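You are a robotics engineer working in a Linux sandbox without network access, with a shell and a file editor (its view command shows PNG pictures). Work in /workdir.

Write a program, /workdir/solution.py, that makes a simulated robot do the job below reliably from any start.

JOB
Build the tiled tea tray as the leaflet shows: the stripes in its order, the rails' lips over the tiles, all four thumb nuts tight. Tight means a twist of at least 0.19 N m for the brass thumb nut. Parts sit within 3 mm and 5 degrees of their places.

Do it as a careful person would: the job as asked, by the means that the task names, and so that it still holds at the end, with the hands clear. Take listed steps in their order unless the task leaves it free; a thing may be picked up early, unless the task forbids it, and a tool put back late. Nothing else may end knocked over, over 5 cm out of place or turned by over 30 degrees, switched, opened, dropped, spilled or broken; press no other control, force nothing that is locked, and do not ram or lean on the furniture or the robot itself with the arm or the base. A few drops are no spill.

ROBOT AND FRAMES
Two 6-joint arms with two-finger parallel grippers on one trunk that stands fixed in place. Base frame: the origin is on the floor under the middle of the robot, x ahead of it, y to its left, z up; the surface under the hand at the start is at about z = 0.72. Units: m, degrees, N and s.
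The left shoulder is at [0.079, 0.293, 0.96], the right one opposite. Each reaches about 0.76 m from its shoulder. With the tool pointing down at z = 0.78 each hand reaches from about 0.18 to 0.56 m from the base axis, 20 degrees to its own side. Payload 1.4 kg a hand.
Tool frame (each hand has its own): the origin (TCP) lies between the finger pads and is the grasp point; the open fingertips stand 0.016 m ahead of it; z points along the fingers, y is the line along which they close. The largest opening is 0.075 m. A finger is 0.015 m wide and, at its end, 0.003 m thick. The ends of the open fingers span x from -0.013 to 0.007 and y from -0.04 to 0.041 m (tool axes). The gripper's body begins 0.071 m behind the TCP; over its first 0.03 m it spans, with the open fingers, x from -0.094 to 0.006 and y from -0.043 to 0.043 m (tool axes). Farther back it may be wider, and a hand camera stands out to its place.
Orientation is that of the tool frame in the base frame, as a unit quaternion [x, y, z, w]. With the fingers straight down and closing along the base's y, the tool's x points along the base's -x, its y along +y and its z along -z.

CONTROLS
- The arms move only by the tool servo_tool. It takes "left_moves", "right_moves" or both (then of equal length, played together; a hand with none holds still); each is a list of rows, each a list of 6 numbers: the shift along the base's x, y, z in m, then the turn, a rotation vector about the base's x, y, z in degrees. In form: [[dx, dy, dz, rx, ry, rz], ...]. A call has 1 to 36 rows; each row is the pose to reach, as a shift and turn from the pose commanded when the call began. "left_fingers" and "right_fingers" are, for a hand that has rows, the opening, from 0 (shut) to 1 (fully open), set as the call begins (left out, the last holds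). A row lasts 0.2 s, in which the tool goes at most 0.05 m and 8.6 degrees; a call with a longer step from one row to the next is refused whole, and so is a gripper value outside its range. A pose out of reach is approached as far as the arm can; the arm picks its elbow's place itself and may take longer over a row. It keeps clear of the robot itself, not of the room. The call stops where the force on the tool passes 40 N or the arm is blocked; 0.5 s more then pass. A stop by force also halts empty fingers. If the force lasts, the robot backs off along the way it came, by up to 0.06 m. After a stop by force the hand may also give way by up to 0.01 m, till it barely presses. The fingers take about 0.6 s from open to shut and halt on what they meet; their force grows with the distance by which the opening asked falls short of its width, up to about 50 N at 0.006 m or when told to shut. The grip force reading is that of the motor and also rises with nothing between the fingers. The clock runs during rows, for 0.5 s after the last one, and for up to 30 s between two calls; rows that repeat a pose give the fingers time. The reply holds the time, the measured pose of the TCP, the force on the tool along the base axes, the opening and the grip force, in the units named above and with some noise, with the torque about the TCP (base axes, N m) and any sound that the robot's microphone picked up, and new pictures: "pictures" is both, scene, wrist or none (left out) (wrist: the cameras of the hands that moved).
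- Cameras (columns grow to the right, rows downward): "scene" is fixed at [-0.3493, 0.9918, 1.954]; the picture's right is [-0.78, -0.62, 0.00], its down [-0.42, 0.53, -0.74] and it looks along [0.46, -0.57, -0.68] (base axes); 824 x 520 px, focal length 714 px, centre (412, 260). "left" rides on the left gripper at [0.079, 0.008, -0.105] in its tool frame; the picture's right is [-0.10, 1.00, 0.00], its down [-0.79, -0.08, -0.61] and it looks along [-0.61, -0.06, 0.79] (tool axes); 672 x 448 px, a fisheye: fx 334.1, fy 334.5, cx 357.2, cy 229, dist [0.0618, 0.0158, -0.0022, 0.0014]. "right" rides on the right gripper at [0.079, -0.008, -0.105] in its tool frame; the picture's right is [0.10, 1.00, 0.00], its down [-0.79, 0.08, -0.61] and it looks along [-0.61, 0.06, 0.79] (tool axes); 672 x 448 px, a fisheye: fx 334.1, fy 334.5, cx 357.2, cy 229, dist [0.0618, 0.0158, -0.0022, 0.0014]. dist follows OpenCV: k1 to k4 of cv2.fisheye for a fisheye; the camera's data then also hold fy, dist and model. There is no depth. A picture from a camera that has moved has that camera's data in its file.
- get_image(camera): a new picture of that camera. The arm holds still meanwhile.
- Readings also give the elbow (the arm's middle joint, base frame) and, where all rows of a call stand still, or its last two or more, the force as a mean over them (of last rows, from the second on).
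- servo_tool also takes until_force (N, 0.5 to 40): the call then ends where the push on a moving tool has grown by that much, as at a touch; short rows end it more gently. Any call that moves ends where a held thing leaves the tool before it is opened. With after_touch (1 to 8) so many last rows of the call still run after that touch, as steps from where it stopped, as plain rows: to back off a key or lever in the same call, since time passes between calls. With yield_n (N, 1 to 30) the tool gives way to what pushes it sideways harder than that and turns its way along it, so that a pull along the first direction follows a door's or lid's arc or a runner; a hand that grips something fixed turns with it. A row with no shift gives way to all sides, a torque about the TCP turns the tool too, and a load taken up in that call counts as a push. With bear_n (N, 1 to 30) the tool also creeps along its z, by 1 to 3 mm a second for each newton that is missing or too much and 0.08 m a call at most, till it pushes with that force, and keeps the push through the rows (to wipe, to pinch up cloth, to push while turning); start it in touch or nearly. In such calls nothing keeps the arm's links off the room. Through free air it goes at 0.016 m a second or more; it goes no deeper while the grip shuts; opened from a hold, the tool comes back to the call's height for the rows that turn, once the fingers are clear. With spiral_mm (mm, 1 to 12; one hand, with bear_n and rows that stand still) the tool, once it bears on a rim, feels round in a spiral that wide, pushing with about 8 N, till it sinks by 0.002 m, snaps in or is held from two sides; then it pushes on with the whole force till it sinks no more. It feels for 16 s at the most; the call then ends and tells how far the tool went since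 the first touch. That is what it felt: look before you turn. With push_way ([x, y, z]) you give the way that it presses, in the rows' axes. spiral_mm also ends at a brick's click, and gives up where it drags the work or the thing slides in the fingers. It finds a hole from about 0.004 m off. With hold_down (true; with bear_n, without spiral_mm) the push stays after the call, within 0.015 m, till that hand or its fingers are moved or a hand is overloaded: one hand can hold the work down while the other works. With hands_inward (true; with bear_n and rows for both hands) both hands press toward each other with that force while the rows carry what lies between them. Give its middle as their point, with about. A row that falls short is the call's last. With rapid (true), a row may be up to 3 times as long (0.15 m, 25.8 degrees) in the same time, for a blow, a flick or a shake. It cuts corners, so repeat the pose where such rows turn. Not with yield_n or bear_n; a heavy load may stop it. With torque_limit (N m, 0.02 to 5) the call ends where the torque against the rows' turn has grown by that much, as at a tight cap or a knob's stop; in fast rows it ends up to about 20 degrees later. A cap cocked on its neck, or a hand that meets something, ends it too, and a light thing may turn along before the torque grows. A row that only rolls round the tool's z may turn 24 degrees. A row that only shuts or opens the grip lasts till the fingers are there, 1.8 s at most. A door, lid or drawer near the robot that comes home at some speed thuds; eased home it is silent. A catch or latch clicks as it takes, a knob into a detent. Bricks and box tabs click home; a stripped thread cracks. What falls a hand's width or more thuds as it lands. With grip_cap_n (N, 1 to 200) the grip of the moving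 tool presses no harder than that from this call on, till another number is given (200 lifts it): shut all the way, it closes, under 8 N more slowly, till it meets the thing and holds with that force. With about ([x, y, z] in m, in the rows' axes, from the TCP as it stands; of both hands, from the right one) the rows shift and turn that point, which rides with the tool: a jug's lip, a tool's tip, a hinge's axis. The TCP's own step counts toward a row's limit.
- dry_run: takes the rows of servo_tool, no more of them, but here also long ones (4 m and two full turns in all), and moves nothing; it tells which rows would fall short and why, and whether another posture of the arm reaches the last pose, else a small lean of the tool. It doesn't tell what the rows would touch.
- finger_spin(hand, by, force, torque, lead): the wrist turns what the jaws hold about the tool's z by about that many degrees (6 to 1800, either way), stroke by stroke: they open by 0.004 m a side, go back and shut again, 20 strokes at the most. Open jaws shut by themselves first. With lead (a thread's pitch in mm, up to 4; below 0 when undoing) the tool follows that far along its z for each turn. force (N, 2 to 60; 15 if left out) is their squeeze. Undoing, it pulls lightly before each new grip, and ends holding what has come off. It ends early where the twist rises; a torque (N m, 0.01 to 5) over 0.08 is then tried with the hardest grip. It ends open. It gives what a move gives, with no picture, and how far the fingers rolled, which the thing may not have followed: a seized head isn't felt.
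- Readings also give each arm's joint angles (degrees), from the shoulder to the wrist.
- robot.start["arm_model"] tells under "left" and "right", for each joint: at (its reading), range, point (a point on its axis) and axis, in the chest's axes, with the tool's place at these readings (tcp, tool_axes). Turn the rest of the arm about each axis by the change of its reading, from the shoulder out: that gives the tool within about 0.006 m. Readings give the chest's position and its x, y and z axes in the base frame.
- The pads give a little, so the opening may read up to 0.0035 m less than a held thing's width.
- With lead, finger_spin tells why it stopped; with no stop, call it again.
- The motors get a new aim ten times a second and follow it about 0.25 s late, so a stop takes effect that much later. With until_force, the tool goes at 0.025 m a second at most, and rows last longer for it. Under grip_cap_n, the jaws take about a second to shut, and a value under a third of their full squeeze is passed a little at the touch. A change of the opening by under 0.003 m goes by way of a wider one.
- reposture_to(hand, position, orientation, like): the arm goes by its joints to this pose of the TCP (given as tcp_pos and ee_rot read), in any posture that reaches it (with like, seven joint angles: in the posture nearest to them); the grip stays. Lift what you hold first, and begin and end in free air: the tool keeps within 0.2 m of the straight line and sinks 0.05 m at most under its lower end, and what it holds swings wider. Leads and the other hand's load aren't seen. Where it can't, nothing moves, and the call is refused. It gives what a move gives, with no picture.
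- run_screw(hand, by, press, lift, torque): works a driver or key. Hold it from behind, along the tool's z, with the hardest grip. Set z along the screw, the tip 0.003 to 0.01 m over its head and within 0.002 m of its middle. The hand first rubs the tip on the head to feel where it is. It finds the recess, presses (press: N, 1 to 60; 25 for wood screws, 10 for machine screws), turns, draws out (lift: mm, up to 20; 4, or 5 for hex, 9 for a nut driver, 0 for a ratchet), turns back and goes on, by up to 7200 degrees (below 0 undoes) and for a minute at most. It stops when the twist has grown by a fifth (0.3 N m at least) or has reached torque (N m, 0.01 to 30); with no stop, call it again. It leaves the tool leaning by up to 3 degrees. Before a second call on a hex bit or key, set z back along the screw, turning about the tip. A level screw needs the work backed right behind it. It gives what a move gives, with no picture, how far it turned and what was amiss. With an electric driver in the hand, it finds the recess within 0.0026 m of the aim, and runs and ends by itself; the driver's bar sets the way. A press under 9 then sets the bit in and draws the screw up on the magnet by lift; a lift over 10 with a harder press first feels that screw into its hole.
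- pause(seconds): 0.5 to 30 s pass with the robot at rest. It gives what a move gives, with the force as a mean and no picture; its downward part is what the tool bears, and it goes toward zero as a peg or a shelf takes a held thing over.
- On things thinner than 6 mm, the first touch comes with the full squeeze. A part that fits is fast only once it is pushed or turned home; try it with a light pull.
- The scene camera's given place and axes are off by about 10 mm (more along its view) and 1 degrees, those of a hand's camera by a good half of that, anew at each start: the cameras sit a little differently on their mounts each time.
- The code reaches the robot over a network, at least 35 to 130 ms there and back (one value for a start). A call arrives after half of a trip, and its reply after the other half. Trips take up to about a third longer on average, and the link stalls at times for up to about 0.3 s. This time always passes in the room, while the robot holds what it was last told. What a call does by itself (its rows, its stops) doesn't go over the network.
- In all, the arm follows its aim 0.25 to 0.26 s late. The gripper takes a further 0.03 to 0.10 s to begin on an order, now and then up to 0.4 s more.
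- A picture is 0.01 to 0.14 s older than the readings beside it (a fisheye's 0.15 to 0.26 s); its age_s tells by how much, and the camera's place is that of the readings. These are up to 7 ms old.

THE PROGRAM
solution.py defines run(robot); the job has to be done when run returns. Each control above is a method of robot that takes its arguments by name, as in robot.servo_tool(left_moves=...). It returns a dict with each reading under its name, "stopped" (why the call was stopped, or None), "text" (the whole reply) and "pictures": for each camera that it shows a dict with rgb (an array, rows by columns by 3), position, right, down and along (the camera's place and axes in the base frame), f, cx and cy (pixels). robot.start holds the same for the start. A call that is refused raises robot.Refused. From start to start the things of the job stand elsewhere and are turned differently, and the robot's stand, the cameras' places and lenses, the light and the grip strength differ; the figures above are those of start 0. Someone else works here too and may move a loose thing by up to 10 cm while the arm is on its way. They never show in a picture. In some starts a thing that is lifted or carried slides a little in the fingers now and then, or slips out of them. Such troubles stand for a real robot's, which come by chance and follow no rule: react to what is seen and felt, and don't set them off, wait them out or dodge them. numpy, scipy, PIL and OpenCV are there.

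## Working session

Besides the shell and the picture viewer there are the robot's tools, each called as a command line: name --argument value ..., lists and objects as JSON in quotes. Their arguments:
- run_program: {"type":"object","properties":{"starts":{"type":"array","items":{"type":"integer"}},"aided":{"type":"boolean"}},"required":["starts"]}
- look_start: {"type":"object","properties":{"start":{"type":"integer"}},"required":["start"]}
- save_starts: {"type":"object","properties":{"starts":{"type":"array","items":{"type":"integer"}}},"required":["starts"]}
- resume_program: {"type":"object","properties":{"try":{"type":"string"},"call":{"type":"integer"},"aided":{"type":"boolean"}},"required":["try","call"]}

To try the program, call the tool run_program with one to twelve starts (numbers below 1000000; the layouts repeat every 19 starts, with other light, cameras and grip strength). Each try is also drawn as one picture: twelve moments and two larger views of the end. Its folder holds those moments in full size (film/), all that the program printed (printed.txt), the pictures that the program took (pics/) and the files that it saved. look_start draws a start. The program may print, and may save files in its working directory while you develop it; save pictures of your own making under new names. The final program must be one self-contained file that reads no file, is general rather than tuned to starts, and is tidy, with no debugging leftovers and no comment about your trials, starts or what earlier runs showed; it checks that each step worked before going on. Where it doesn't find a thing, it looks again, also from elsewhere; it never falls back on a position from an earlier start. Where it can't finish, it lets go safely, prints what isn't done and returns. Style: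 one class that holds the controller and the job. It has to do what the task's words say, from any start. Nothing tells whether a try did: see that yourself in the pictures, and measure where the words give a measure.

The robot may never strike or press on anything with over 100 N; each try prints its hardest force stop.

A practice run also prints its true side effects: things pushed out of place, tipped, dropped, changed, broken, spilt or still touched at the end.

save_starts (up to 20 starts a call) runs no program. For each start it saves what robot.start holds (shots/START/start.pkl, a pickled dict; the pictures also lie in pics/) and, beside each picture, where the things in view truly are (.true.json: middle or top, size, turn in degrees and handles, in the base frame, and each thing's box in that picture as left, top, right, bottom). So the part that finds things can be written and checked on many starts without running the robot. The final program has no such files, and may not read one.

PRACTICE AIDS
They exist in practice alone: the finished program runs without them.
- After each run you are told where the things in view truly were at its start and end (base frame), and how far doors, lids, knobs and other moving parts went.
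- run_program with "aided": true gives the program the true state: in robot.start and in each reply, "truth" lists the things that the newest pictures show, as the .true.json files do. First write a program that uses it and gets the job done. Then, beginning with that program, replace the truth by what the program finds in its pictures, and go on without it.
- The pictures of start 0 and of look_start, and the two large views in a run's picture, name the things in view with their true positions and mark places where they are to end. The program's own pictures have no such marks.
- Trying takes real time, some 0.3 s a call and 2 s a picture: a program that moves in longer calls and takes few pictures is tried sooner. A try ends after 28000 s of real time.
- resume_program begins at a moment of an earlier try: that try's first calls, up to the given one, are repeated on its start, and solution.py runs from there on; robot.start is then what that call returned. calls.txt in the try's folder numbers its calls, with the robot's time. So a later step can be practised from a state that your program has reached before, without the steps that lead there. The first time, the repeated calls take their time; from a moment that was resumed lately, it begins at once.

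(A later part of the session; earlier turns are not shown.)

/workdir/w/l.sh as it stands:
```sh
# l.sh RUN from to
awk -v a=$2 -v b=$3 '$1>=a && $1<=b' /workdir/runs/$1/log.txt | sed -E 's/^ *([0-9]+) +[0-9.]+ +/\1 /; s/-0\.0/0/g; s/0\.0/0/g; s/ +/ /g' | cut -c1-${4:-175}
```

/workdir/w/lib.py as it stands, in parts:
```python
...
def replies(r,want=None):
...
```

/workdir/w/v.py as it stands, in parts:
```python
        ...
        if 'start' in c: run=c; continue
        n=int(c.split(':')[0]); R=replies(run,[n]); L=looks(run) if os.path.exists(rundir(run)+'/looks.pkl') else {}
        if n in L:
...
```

View /workdir/w/a.png

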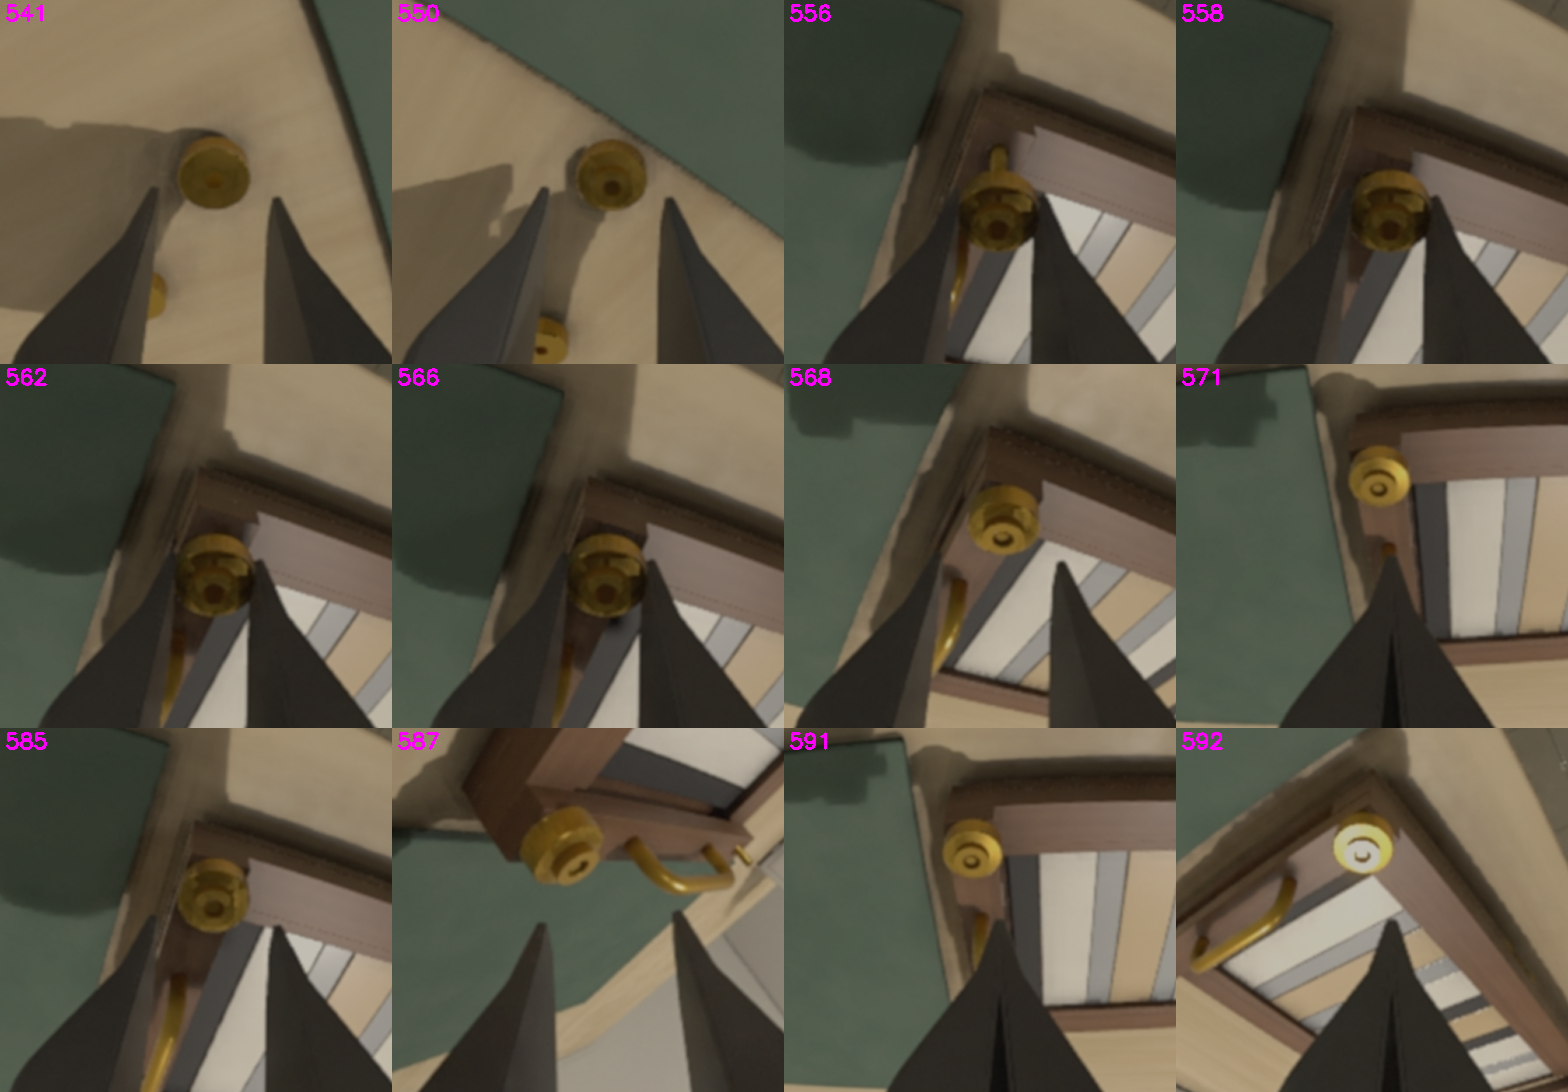

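```bash
cd /workdir; python - <<'E'
s=open('w/v.py').read()
s=s.replace("n=int(c.split(':')[0]); R=replies(run,[n]);","n=int(c.split(':')[0]); R=replies(run,range(n,n+6)); n=next(k for k in range(n,n+6) if R[k][2]['pictures']);")
open('w/v.py','w').write(s)
E
python w/v.py 017_start113 156 188 191 017_start117 240 241 250 017_start116 398 402 404 -s 0.8 -c 3 -n
```

```text
(no output)
```

View /workdir/w/a.png

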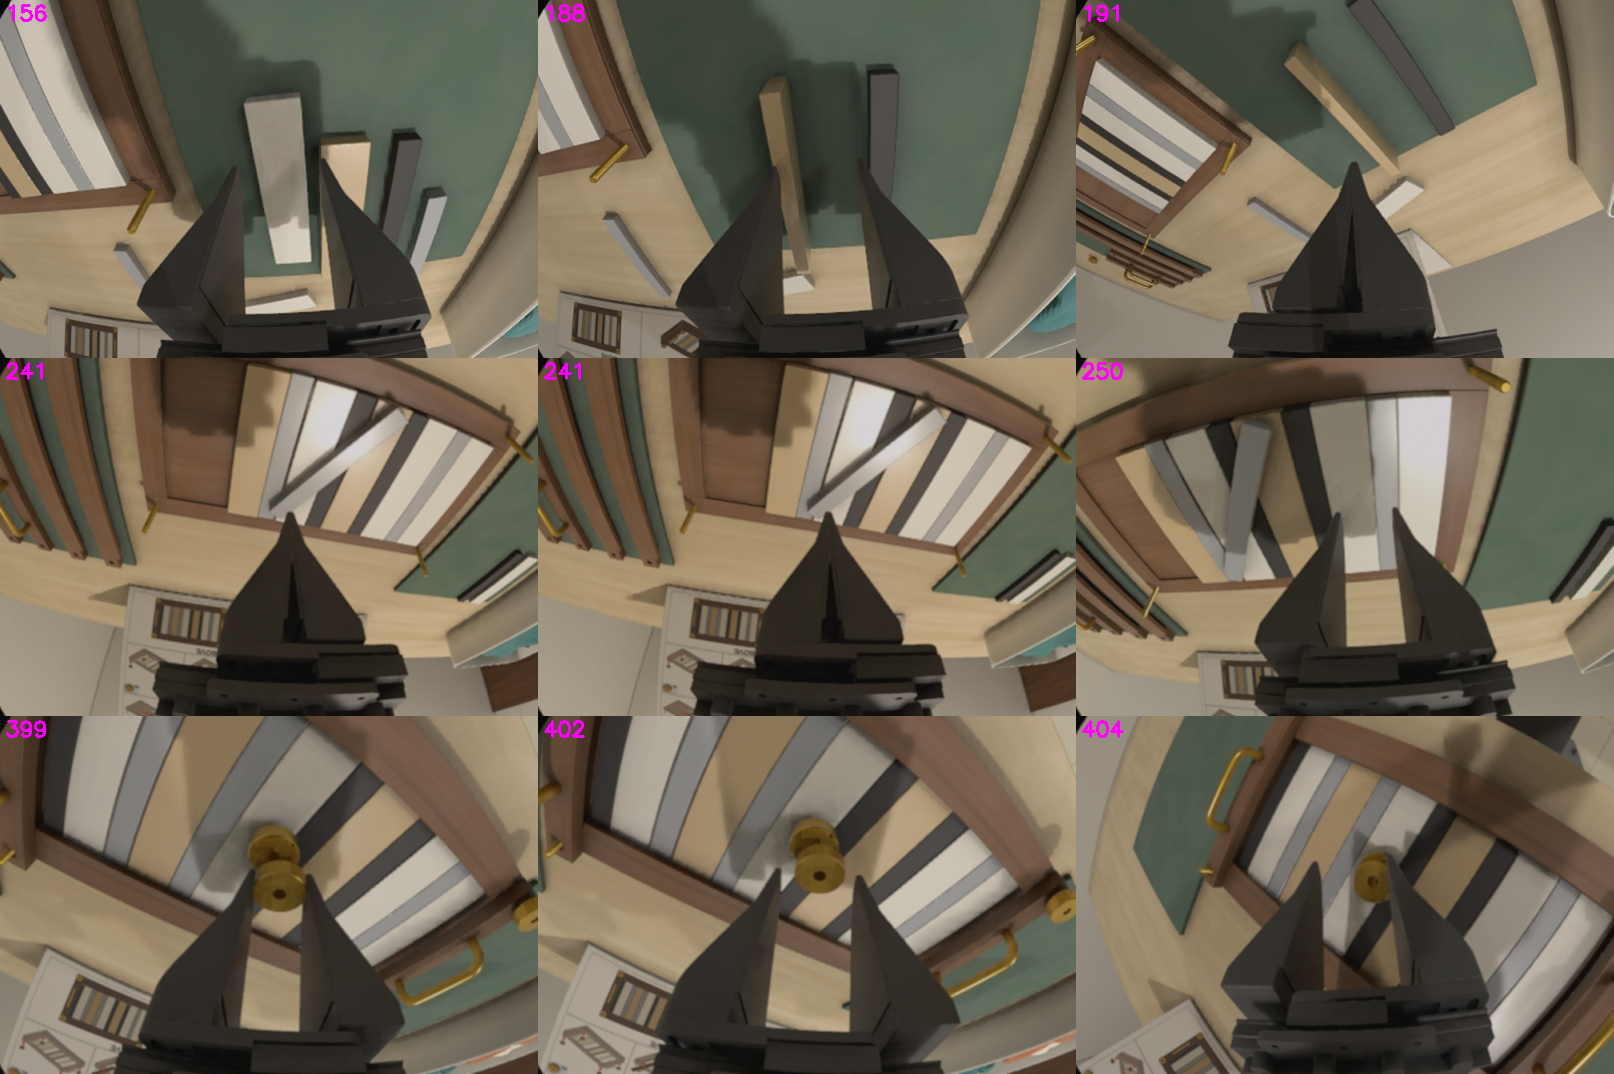

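```bash
cd /workdir; F() { bash w/l.sh $1 $2 $3 150 | grep -e PLAN -e TROUBLE -e gripped -e STEP -e 'found [a-z]*-' -e 'found [nbr]' -e RAKE -e PUSH -e stopped -e focus -e INSPECT | sed -E 's/look \[.*\] share/sh/' | head -$4; }; echo 116; F 017_start116 308 345 14; echo 109; F 017_start109 320 380 24; echo 110;  F 017_start110 296 302 3; F 017_start110 383 400 8
```

```text
116
316 sh 0.77 focus 0.56 [436.9 -98.7 747.0 4.1] tilt 00
320 INSPECT bar 0.58 [0.9 0.3 0.4 -0.5 -0.1 0]
320 STEP 18 nut 1
321 sh 0.70 focus 0.52 [305.7 -291.2 724.9 -5.7] tilt 37.16
322 sh 0.67 focus 0.48 [305.6 -290.3 726.3 -7.7] tilt 41.08
322 PLAN nut [305.6 -290.3 726.3 -7.7] right cost 1.53 off 6.25 rot [0 30 0] spot [425.3 53.9 740 -85.9]
327 gripped nut gap 26.00 of 25.60
332 sh 0.71 focus 0.38 [424.6 50.7 742.5 -4.8] tilt 36.10
333 sh 0.79 focus 0.88 [351.2 -294.9 728.0 0] tilt 00
333 PLAN nut [351.2 -294.9 728.0 0] right cost 1.71 off -6.51 rot [0 -24.0 0] spot None
336 gripped nut gap 24.90 of 25.60
109
321 INSPECT bar 0.65 [0.6 0 0.7 0.1 0 0.1]
321 STEP 17 the right bar
323 sh 0.40 focus 0.28 [594.6 -414.4 728.0 0] tilt 00
323 TROUBLE the bar is not where it was
327 scan [594.6 -414.4 720] found bar [544.8 -418.9 726.8 0] 0.62 missing []
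328 sh 0.73 focus 0.82 [544.4 -418.6 728.0 -0.1] tilt 00
328 PLAN bar [544.4 -418.6 728.0 -0.1] right cost 05 off -200 rot [0 0 0] spot None
333 gripped bar gap 22.30 of 23.00
344 sh 0.73 focus 0.61 [467.2 -161.8 747.0 0.1] tilt 00
348 INSPECT bar 0.58 [-0.3 0.4 0 -0.4 -0.2 0.2]
348 STEP 18 nut 1
349 sh 0.62 focus 0.79 [350 -379.6 725.6 8.1] tilt 45.40
350 sh 0.63 focus 0.75 [349.2 -380.4 725.9 9.1] tilt 46.02
350 PLAN nut [349.2 -380.4 725.9 9.1] right cost 1.31 off 5.08 rot [0 24.0 0] spot [432.5 16.2 740 -90]
352 gripped nut gap 25.50 of 25.60
357 sh 0.62 focus 0.66 [435.5 15.5 740 0] tilt 00
359 sh 0.70 focus 0.64 [425.3 20.1 757.7 123.3] tilt 115.34
359 TROUBLE the nut is out of reach
363 scan [425.3 20.1 720] found nut [424.9 20.1 755.0 108.8] 0.49 missing []
365 sh 0.62 focus 0.26 [435.6 15.7 740 0] tilt 00
365 TROUBLE the nut is not where it was
370 scan [435.6 15.7 720] found nut [435.9 15.8 740.4 0] 0.81 missing []
371 sh 0.70 focus 0.63 [435.8 15.4 740 0] tilt 00
371 PLAN nut [435.8 15.4 740 0] left cost 00 off 00 rot [0 0 0] spot None
110
296 sh 0.84 focus 0.64 [381.0 -0.2 733.0 -95.9] tilt 00
301 INSPECT rail 0.65 [0.7 -0.1 5.9 3.9 -1.0 0.1]
301 TROUBLE the rail is not seated
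386 gripped bar gap 22.10 of 23.00
388 . r [426.0 -149.3 831.3 -3.0] lag [0 0 0 0 0 0] F [-5.2 -3.0 -0.6] Mz 05 G 41 gap 0 stopped in row 14 (right hand): the held thing left the tool; 
388 TROUBLE the right hand was stopped
392 scan [469.7 -154.6 720] found bar [527.5 -255.3 728.3 -2.0] 0.82 missing []
393 sh 0.83 focus 0.84 [527.4 -255.1 728.0 -2.1] tilt 00
393 PLAN bar [527.4 -255.1 728.0 -2.1] right cost 05 off -200 rot [0 0 0] spot None
395 gripped bar gap 22.10 of 23.00
```

```bash
cd /workdir; sed -n 95,330p src/c_vision.py
```

```text
    low, high = (boxes[:, :1] + 3e-4 - start) / ray, (boxes[:, 1:] - 3e-4 - start) / ray
    enter, leave = np.minimum(low, high).max(-1), np.maximum(low, high).min(-1)
    return ((leave > np.maximum(enter, 0)) & (enter < 1)).any(0)


def visible_outline(view, part, others):
    """The samples of a part's edges that the view shows, in the base frame."""
    rows, eye = part.outline, apply(inverse(part.pose), view.pose[:3, 3])
    top, out, drop = rows[:, :3], rows[:, 3:6], rows[:, 6:7]
    along = np.cross(UP, out)
    across = eye - top - ((eye - top) * along).sum(1)[:, None] * along
    wall = np.maximum(view.focal[0] * drop[:, 0] * (unit(across) * out).sum(1) / norm(eye - top), 0)
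    thin, wide = wall < 3, wall >= 3
    points = [top - 0.4 * drop * UP * (thin & (wall > 0))[:, None], (top - drop * UP)[wide]]
    tangents, inward = [along, along[wide]], [-out, np.tile(UP, (wide.sum(), 1))]
    noise = [np.where(thin, 0.4 + 0.3 * wall, 0.5), np.full(wide.sum(), 0.9)]
    colours, groups = [rows[:, 7:10], rows[wide, 7:10]], [rows[:, 10], np.full(wide.sum(), -1)]
    if part.kind == 'board':
        for stud in STUDS:
            sight = np.r_[eye[:2] - stud, 0]
            if norm(sight) > 0.3 * (eye[2] - STUD_TOP):
                side = np.repeat([[1], [-1]], 7, 0) * unit(np.cross(UP, sight))
                heights = np.tile(np.linspace(FRAME_TOP + 0.004, STUD_TOP - 0.004, 7), 2)
                points.append(np.r_[stud, 0] + heights[:, None] * UP + STUD_RADIUS * side)
                tangents.append(np.tile(UP, (14, 1)))
                inward.append(-side)
                noise.append(np.full(14, 0.5))
                colours.append(np.tile(COLOURS['brass'], (14, 1)))
                groups.append(np.full(14, 4))
    points, turn = apply(part.pose, np.vstack(points)), part.pose[:3, :3].T
    inward, groups = np.vstack(inward) @ turn, np.concatenate(groups)
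    keep = sample(view.clear, project(view, points), True) > 0
    if keep.any():
        close = [other for other in others if norm(other.pose[:3, 3] - part.pose[:3, 3])
                 < (other.size[0] + part.size[0]) / 2 + 4 * other.boxes[..., 2].max()]
        keep[keep] = ~hidden((points - MM * inward * (groups == 4)[:, None])[keep], view.pose[:3, 3], [part, *close])
    return Record(points=points[keep], tangents=np.vstack(tangents)[keep] @ turn,
                  inward=inward[keep], noise=np.concatenate(noise)[keep],
                  colours=np.vstack(colours)[keep], groups=groups[keep])


def find_edges(view, edge, reach):
    """Looks across each sample, by so many pixels, and notes the strongest steps of colour."""
    offsets = np.vstack([np.zeros(3), np.eye(3) * 1e-4])[:, None]
    pixels, *shifted = project(view, edge.points + offsets)
    slopes = np.stack([(other - pixels) / 1e-4 for other in shifted], -1)
    along = unit(np.einsum('nij,nj->ni', slopes, edge.tangents))
    across = np.c_[-along[:, 1], along[:, 0]]
    slope = np.einsum('ni,nij->nj', across, slopes)
    outward = -np.sign((slope * edge.inward).sum(1))[:, None]
    across, edge.slope = across * outward, slope * outward
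    steps = np.arange(-reach - 2.5, reach + 2.6, 0.5)
    line = pixels[:, None] + steps[:, None] * across[:, None]
    profile = sum(balanced(view, sample(view.image, line + k * along[:, None])) for k in (-1.5, 0, 1.5)) / 3
    jump = norm((profile[:, 4:] - profile[:, :-4]) @ CONTRAST.T)
    before, here, after = jump[:, 2:-4], jump[:, 3:-3], jump[:, 4:-2]
    contrast = here / (profile[:, :-10].mean(-1) / 2 + profile[:, 10:].mean(-1) / 2 + 0.15)
    spread = np.where(edge.colours[:, None, 2:] < -0.5, (1.0, 0.3, 0.45), (1.0, 0.09, 0.3))
    own = likeness(log_colour(profile[:, :-10]), edge.colours[:, None], spread)
    faint = np.where((edge.colours == COLOURS['beige']).all(1), 0.005, 0.012)[:, None]
    strength = (here >= before) * (here > after) * contrast ** 2 / (contrast ** 2 + faint)
    strength *= (0.35 + 0.65 * own) * sample(view.clear, line[:, 5:-5], True)
    place = steps[5:-5] + 0.25 * (after - before) / np.maximum(2 * here - before - after, 1e-9)
    best = np.argsort(-strength, 1)[:, :2 + int(reach) // 3]
    edge.peaks, edge.strength = np.take_along_axis(place, best, 1), np.take_along_axis(strength, best, 1)
    return edge


def measure(view, part, others, reach):
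    """The part's edges in the view; None if it is out of sight or too far off to tell much."""
    if norm(view.pose[:3, 3] - part.pose[:3, 3]) > 0.42 + 0.6 * part.size[0]:
        return None
    edge = visible_outline(view, part, others)
    return find_edges(view, edge, reach) if len(edge.points) else None


def response(edge, pivot):
    """How far, in pixels, each sample moves across its edge for a step of nudged()."""
    return np.c_[edge.slope, np.cross(edge.points - pivot, edge.slope)]


def agreement(edge, width, shift=0.0):
    """For each sample: the weight of the best step near it, and where that step lies."""
    weight = edge.strength * np.exp(-0.5 * ((edge.peaks - shift) / width) ** 2)
    best = weight.argmax(1)[:, None]
    return np.take_along_axis(weight, best, 1)[:, 0], np.take_along_axis(edge.peaks, best, 1)[:, 0]


def best_guess(score, size, count=300, rounds=5):
    """Maximises score(guesses, round) over a vector with a standard normal prior, by sampling."""
    random = np.random.default_rng(0)
    guesses = random.normal(size=(3 * count, size)) * random.uniform(0.2, 1.3, (3 * count, 1))
    for index in range(rounds):
        best = guesses[np.argsort(-score(guesses, index))[:12]]
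        jitter = random.normal(size=(count, size)) * (random.random((count, size)) < 0.7)
        guesses = np.vstack([best, best[random.integers(12, size=count)] + jitter * 0.5 * 0.55 ** index])
    return best[0]


def search_step(edges, pivot, freedom, reach):
    """The step, within the freedom (columns of standard deviations), that best meets the edges."""
    moves = np.vstack([response(edge, pivot) for edge in edges]) @ freedom
    grid = np.arange(-reach - 2, reach + 2.1, 0.5)
    rows = np.arange(len(moves)) * len(grid)

    def score(guesses, index):
        width = max(1.0, 0.2 * reach * 0.7 ** index)
        table = np.vstack([(edge.strength[:, :, None] * np.exp(
            -0.5 * ((edge.peaks[:, :, None] - grid) / width) ** 2)).max(1) for edge in edges])
        cells = np.clip((guesses @ moves.T - grid[0]) * 2 + 0.5, 0, len(grid) - 1).astype(int)
        return table.ravel()[cells + rows].sum(1) - 0.4 * (guesses ** 2).sum(1)

    return freedom @ best_guess(score, freedom.shape[1])


def movable(thing, freedom, pivot=None, expected=None):
    """A view or part that a fit may move, by its freedom, from the pose that is expected of it."""
    pivot = thing.pose[:3, 3].copy() if pivot is None else pivot
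    return thing, freedom, pivot, thing.pose if expected is None else expected


def polish(views, parts, free, others=(), widths=(1.6, 1.1, 0.9)):
    """Moves the movable views and parts till the outlines lie on the edges.
    Returns the information matrix of the fit."""
    starts = np.cumsum([0] + [freedom.shape[1] for _, freedom, _, _ in free])
    total = np.concatenate([np.linalg.pinv(freedom) @ difference(thing.pose, origin, pivot)
                            for thing, freedom, pivot, origin in free])
    for width in widths:
        information, pull = np.eye(len(total)), -total
        for view in views:
            for part in parts:
                edge = measure(view, part, [p for p in (*parts, *others) if p is not part], 3)
                if edge is None:
                    continue
                weight, offset = agreement(edge, width)
                weight = weight / (edge.noise ** 2 * 2)
                rows = np.zeros((len(weight), len(total)))
                for (thing, freedom, pivot, _), start in zip(free, starts):
                    if thing is view or thing is part:
                        sign = -1 if thing is view else 1
                        rows[:, start:start + freedom.shape[1]] = sign * response(edge, pivot) @ freedom
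                information += rows.T @ (rows * weight[:, None])
                pull += rows.T @ (weight * offset)
        total = total + np.linalg.solve(information, pull)
        for (thing, freedom, pivot, origin), start in zip(free, starts):
            thing.pose = nudged(origin, freedom @ total[start:start + freedom.shape[1]], pivot)
    return information


def freedom_of(*deviations, axes=np.eye(3)):
    """Columns for the shifts (mm) and turns (degrees) that are not zero, along the given axes."""
    scaled = np.kron(np.eye(2), axes[:3, :3]) * np.array(deviations) * np.repeat([MM, DEG], 3)
    return scaled[:, np.array(deviations) > 0]


def support(views, part, others=(), width=1.3):
    """How well each group of a part's edges is seen where it is expected: {group: (share, count)}."""
    edges = [edge for edge in (measure(view, part, others, 3) for view in views) if edge]
    if not edges:
        return {}
    weight = np.concatenate([agreement(edge, width * edge.noise[:, None] / 0.45)[0] for edge in edges])
    groups = np.concatenate([edge.groups for edge in edges])
    return {int(g): (weight[groups == g].mean(), int((groups == g).sum())) for g in np.unique(groups) if g >= 0}


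def register(view, anchors, others, freedom, pivot, reach):
    """Moves the view, within its freedom, till the anchors' outlines lie on its edges.
    Returns how well they then do, from 0 to 1, or None if too little of them is in sight."""
    def edges(reach):
        return list(filter(None, (measure(view, thing, without(others, thing), reach) for thing in anchors)))

    found, camera = edges(reach), movable(view, freedom, pivot)
    if sum(len(edge.points) for edge in found) < 20:
        return None
    view.pose = nudged(view.pose, -search_step(found, pivot, freedom, reach), pivot)
    polish([view], anchors, [camera], without(others, *anchors), (2.0, 1.2))
    weights = np.concatenate([[0.0]] + [agreement(edge, 1.3)[0][edge.groups >= 0] for edge in edges(3)])
    return weights.mean()


def wood_colour(picture):
    """The table's colour in a picture: the commonest bright, warm colour."""
    rgb = np.asarray(picture['rgb'], np.float32)[::3, ::3].reshape(-1, 3) + 4
    colour = log_colour(rgb)
    warm = (np.abs(colour[:, 2] + 0.37) < 0.17) & (np.abs(colour[:, 1] + 0.07) < 0.13)
    warm &= colour[:, 0] > np.percentile(colour[warm, 0], 80) - 0.3
    return np.median(rgb[warm], 0)


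def ground_grid(low, high, z, step):
    xs, ys = np.arange(low[0], high[0], step), np.arange(low[1], high[1], step)
    return np.stack(np.broadcast_arrays(xs[:, None], ys[None, :], z), -1)


def walnut_in(colour):
    return likeness(colour, COLOURS['walnut'], (0.8, 0.07, 0.28))


def lock_on_board(view, board, freedom):
    """Moves a view that may be far off, till the board lies on the walnut patch nearest to it.
    Returns the information matrix of the view's pose and how well the board's edges then show."""
    patches = (walnut_in(log_colour(balanced(view, cv2.GaussianBlur(view.image, (0, 0), 1.2)))) > 0.3).astype(np.uint8) * view.clear
    patches = cv2.connectedComponents(cv2.morphologyEx(patches, cv2.MORPH_OPEN, np.ones((5, 5))))[1]
    inner = apply(board.pose, ground_grid((-0.15, -0.08), (0.151, 0.081), FLOOR, 0.01))
    hits = np.bincount(sample(patches.astype(np.float32), project(view, inner), True).astype(int).ravel())
    if len(hits) < 2:
        return None, 0.0
    patch = (patches == 1 + hits[1:].argmax()).astype(np.uint8)
    patch = cv2.fillConvexPoly(patch, cv2.convexHull(cv2.findNonZero(patch)), 1)
    border = (patch - cv2.erode(patch, np.ones((3, 3)))) * cv2.erode(view.clear, np.ones((13, 13)))
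    inward = cv2.distanceTransform(1 - border, cv2.DIST_L2, 5) * (2.0 * patch - 1).astype(np.float32)
    origin, pivot, total = view.pose, view.pose[:3, 3].copy(), np.zeros(freedom.shape[1])
    for width in (40, 40, 30, 20, 14, 10, 7, 5, 4, 3):
        edge = measure(view, board, [], 1)
        if edge is None:
            return None, 0.0
        offset = sample(inward, project(view, edge.points))
        weight = np.isin(edge.groups, (0, 1)) / (width ** 2 + offset ** 2)
        rows = -response(edge, pivot) @ freedom
        total += np.linalg.solve(np.eye(len(total)) + rows.T @ (rows * weight[:, None]),
                                 rows.T @ (weight * offset) - total)
        view.pose = nudged(origin, freedom @ total, pivot)
    edge, middle = measure(view, board, [], 7), board.pose[:3, 3]
    if edge is None:
        return None, 0.0
    view.pose = nudged(view.pose, -search_step([edge], middle, freedom_of(2, 2, 2, 0.7, 0.7, 0.4), 7), middle)
    freedom = freedom_of(10, 10, 10, 3, 3, 3)
    information = polish([view], [board], [movable(view, freedom)], widths=(2, 1.5, 1.1, 0.9))
    shares = [share for share, _ in support([view], board).values()]
    scale = np.linalg.inv(freedom)
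    return scale.T @ information @ scale, np.mean(shares) if len(shares) > 3 else 0.0


def finger_outline(gap):
    """The edges of the open fingers that their camera sees, in the tool's frame."""
    points, tangents, inward = [], [], []
```

```bash
cd /workdir; wc src/*
```

```text
    92    358   2561 src/a_geometry.py
    99    832   6002 src/b_kit.py
   368   2460  19779 src/c_vision.py
   122    887   6300 src/d_arm.py
   512   3705  28337 src/e_search.py
   182   1372   9597 src/e_touch.py
   311   1901  17039 src/f_controller.py
   343   2333  20020 src/g_handling.py
   433   2673  23288 src/h_job.py
   109    508   4405 src/z_dev.py
  2571  17029 137328 total
```

```bash
cd /workdir; cat src/a_geometry.py src/b_kit.py
```

```text
"""Builds the tiled tea tray: twelve tiles, two rails, two handle bars and four thumb nuts.

Parts are found and measured by fitting their outlines to the hand cameras' pictures.  The
arms' readings are corrected by a model that is fitted to pictures of the board at the start,
and again locally at every look.  Lengths are in m, angles in rad.
"""
import itertools
from types import SimpleNamespace as Record

import cv2
import numpy as np

MM, DEG = 0.001, np.pi / 180
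TABLE = 0.72
SIDES = ('left', 'right')
UP = np.array([0.0, 0.0, 1.0])


# ---------------------------------------------------------------- poses (4 x 4 matrices)

def rigid(shift=(0, 0, 0), turn=(0, 0, 0)):
    pose = np.eye(4)
    pose[:3, :3] = cv2.Rodrigues(np.array(turn, float))[0]
    pose[:3, 3] = shift
    return pose


def flat_pose(x, y, z, yaw):
    return rigid((x, y, z), (0, 0, yaw))


def inverse(pose):
    out = np.eye(4)
    out[:3, :3] = pose[:3, :3].T
    out[:3, 3] = -pose[:3, :3].T @ pose[:3, 3]
    return out


def apply(pose, points):
    return np.asarray(points) @ pose[:3, :3].T + pose[:3, 3]


def nudged(pose, step, pivot=None):
    """The pose shifted by step[:3] and turned by step[3:] about the pivot (its own origin)."""
    pivot = pose[:3, 3] if pivot is None else pivot
    motion = rigid(turn=step[3:])
    motion[:3, 3] = pivot + step[:3] - motion[:3, :3] @ pivot
    return motion @ pose


def difference(goal, pose, pivot=None):
    """The step with which nudged() takes the pose to the goal."""
    pivot, motion = pose[:3, 3] if pivot is None else pivot, goal @ inverse(pose)
    return np.r_[apply(motion, pivot) - pivot, cv2.Rodrigues(motion[:3, :3])[0].ravel()]


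def raised(pose, height):
    return rigid(height * UP) @ pose


def yaw_of(pose):
    return np.arctan2(pose[1, 0], pose[0, 0])


def wrap(angle, period=2 * np.pi):
    return (angle + period / 2) % period - period / 2


def norm(vectors):
    return np.linalg.norm(vectors, axis=-1)


def unit(vectors):
    return vectors / np.maximum(norm(vectors), 1e-12)[..., None]


def without(things, *unwanted):
    return [thing for thing in things if not any(thing is other for other in unwanted)]


def frame(axes, origin):
    """A pose from three roughly orthogonal axes."""
    u, _, vt = np.linalg.svd(np.array(axes, float).T)
    pose = rigid(origin)
    pose[:3, :3] = u @ vt
    return pose


def quaternion_pose(position, quaternion):
    vector, w = np.array(quaternion[:3], float), quaternion[3]
    return rigid(position, unit(vector) * 2 * np.arctan2(norm(vector), w))


# ---------------------------------------------------------------- the kit
# A part's frame has its origin in the middle of its underside, x along its length and z up.
# Colours are log brightness, pink against green and blue against yellow, relative to the table's wood.

COLOURS = {'walnut': (-0.75, 0.17, -0.02), 'mat': (-0.62, -0.24, 0.11), 'brass': (-0.5, -0.43, -0.9),
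           'white': (0.33, 0.04, 0.20), 'beige': (0.08, 0.01, -0.05), 'grey': (-0.02, 0.05, 0.26),
           'black': (-1.05, 0.06, 0.20)}
WIDTHS = {'white': 0.030, 'beige': 0.030, 'grey': 0.016, 'black': 0.016}
STRIPES = ('white', 'grey', 'white', 'black', 'beige', 'black',
           'white', 'grey', 'beige', 'grey', 'white', 'black')  # the leaflet's, left to right
KIT = [('tile', colour) for colour in STRIPES] + [('rail', None)] * 2 + [('bar', None)] * 2 + [('nut', None)] * 4
TILE_LENGTH, TILE_HEIGHT = 0.140, 0.010
POCKET, FLOOR, FRAME_TOP = 0.282, 0.010, 0.013
STUD_U, STUD_V, STUD_TOP, STUD_RADIUS = 0.153, 0.0825, 0.052, 0.0025
STUDS = [(u * STUD_U, v * STUD_V) for u in (-1, 1) for v in (-1, 1)]
RAIL_HEIGHT, BAR_HEIGHT = 0.014, 0.012
NUT_RADIUS, NUT_HEIGHT, NUT_RIM, NUT_BOSS = 0.0128, 0.014, 0.009, 0.007  # the boss, below the rim, by its radius
NUT_MIDDLE = NUT_HEIGHT - NUT_RIM / 2
MAT_HEIGHT = 0.008
HOLES = {'rail': (-STUD_U, STUD_U), 'bar': (-STUD_V, STUD_V), 'nut': (0.0,)}
CATCH = {'rail': 0.0018, 'bar': 0.0023, 'nut': 0.0013}  # how far off a hole still finds a stud's pointed tip


def polygon(corners, z, drop, colour, group=0):
    """Samples along a face's outline, given anticlockwise, with a wall of that drop below it.

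    A row is: point (3), outward normal (3), drop, colour (3), group.  Sides along x are in
    the given group, sides along y in the next; negative groups are faint edges."""
    corners, rows = np.array(corners, float), []
    for a, b, wall in zip(corners, np.roll(corners, -1, 0), np.broadcast_to(drop, len(corners))):
        length, way = norm(b - a), unit(b - a)
        if length > 0.008:
            for s in np.linspace(0.0025, length - 0.0025, int(max(5, length / 0.008))):
                rows.append([*(a + s * way), z, way[1], -way[0], 0, wall, *COLOURS[colour],
                             group + (abs(way[1]) > 0.7)])
    return np.array(rows)


def rectangle(half_x, half_y, y=0.0):
    return [(-half_x, y - half_y), (half_x, y - half_y), (half_x, y + half_y), (-half_x, y + half_y)]


def circle(x, y, z, radius, drop, colour, group, count=10):
    """Samples on a rim, as polygon() gives them; a negative radius makes it a hole."""
    return np.array([[x + radius * np.cos(a), y + radius * np.sin(a), z, np.cos(a), np.sin(a), 0,
                      drop, *COLOURS[colour], group] for a in np.arange(count) * 2 * np.pi / count])


def box(half_x, half_y, low, high, x=0.0, y=0.0):
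    return [(x - half_x, y - half_y, low), (x + half_x, y + half_y, high)]


def make_part(kind, colour=None, pose=None):
    """A part of the kit, with its outline (for seeing) and its boxes (for hiding and touching).
    Its play is by how many mm its pose may be off."""
    if kind == 'tile':
        size = (TILE_LENGTH, WIDTHS[colour], TILE_HEIGHT)
        outline = [polygon(rectangle(size[0] / 2, size[1] / 2), size[2], size[2], colour)]
        boxes = [box(size[0] / 2, size[1] / 2, 0, size[2])]
    elif kind == 'rail':
        size, end, lip, side = (0.330, 0.023, RAIL_HEIGHT), 0.165, 0.141, 0.0115
        corners = [(-end, -side), (end, -side), (end, side), (lip, side), (lip, side + 0.005),
                   (-lip, side + 0.005), (-lip, side), (-end, side)]
        drops = np.where(np.arange(8) == 4, 0.006, RAIL_HEIGHT)
        outline = [polygon(corners, RAIL_HEIGHT, drops, 'walnut')]
        outline += [circle(x, 0, RAIL_HEIGHT, -0.00355, 0, 'walnut', 2) for x in (-STUD_U, STUD_U)]
        boxes = [box(end, side, 0, RAIL_HEIGHT), box(lip, 0.0025, 0.008, RAIL_HEIGHT, y=side + 0.0025)]
    elif kind == 'bar':
        size = (0.188, 0.023, BAR_HEIGHT)
        outline = [polygon(rectangle(0.094, 0.0115), BAR_HEIGHT, BAR_HEIGHT, 'walnut')]
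        outline += [circle(x, 0, BAR_HEIGHT, -0.0039, 0, 'walnut', 2) for x in (-STUD_V, STUD_V)]
        boxes = [box(0.094, 0.0115, 0, BAR_HEIGHT), box(0.045, 0.004, 0.033, 0.041)]
        boxes += [box(0.004, 0.004, BAR_HEIGHT, 0.041, x=x) for x in (-0.042, 0.042)]
    elif kind == 'nut':
        size = (2 * NUT_RADIUS, 2 * NUT_RADIUS, NUT_HEIGHT)
        outline = [circle(0, 0, NUT_HEIGHT, NUT_RADIUS, NUT_RIM, 'brass', 0, 24),
                   circle(0, 0, NUT_HEIGHT, -0.0029, 0, 'brass', 1, 8)]
        boxes = [box(x * NUT_RADIUS, y * NUT_RADIUS, 0, NUT_HEIGHT) for x, y in ((0.9, 0.42), (0.42, 0.9), (0.7, 0.7))]
    else:
        size = (0.330, 0.188, FRAME_TOP)
        outline = [polygon(rectangle(0.165, 0.094), FRAME_TOP, FRAME_TOP, 'walnut'),
                   polygon(rectangle(0.035, 0.009, y=-0.056), FLOOR + 0.0002, 0, 'white', 2),
                   polygon(rectangle(0.141, 0.071)[::-1], FRAME_TOP, FRAME_TOP - FLOOR, 'walnut', -2)]
        outline += [circle(x, y, STUD_TOP, STUD_RADIUS, 0, 'brass', -1, 12) for x, y in STUDS]
        boxes = [box(0.165, 0.094, 0, FLOOR)]
        boxes += [box(0.165, 0.0115, 0, FRAME_TOP, y=y) for y in (-STUD_V, STUD_V)]
        boxes += [box(0.012, 0.094, 0, FRAME_TOP, x=x) for x in (-STUD_U, STUD_U)]
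        boxes += [box(STUD_RADIUS, STUD_RADIUS, FLOOR, STUD_TOP, x, y) for x, y in STUDS]
    return Record(kind=kind, colour=colour, size=np.array(size), outline=np.vstack(outline),
                  boxes=np.array(boxes), pose=pose, place=None, merit=0.0,
                  play=0.0 if kind == 'board' else 1.5)


def stripe_place(index):
    """A tile's pose on the board; the pocket's slack is shared between the gaps and the two ends."""
    widths = [WIDTHS[colour] for colour in STRIPES]
    u = sum(widths[:index]) + widths[index] / 2 - sum(widths) / 2 + (index - 5.5) * 0.35 * MM
    return flat_pose(u, 0, FLOOR, np.pi / 2)
```

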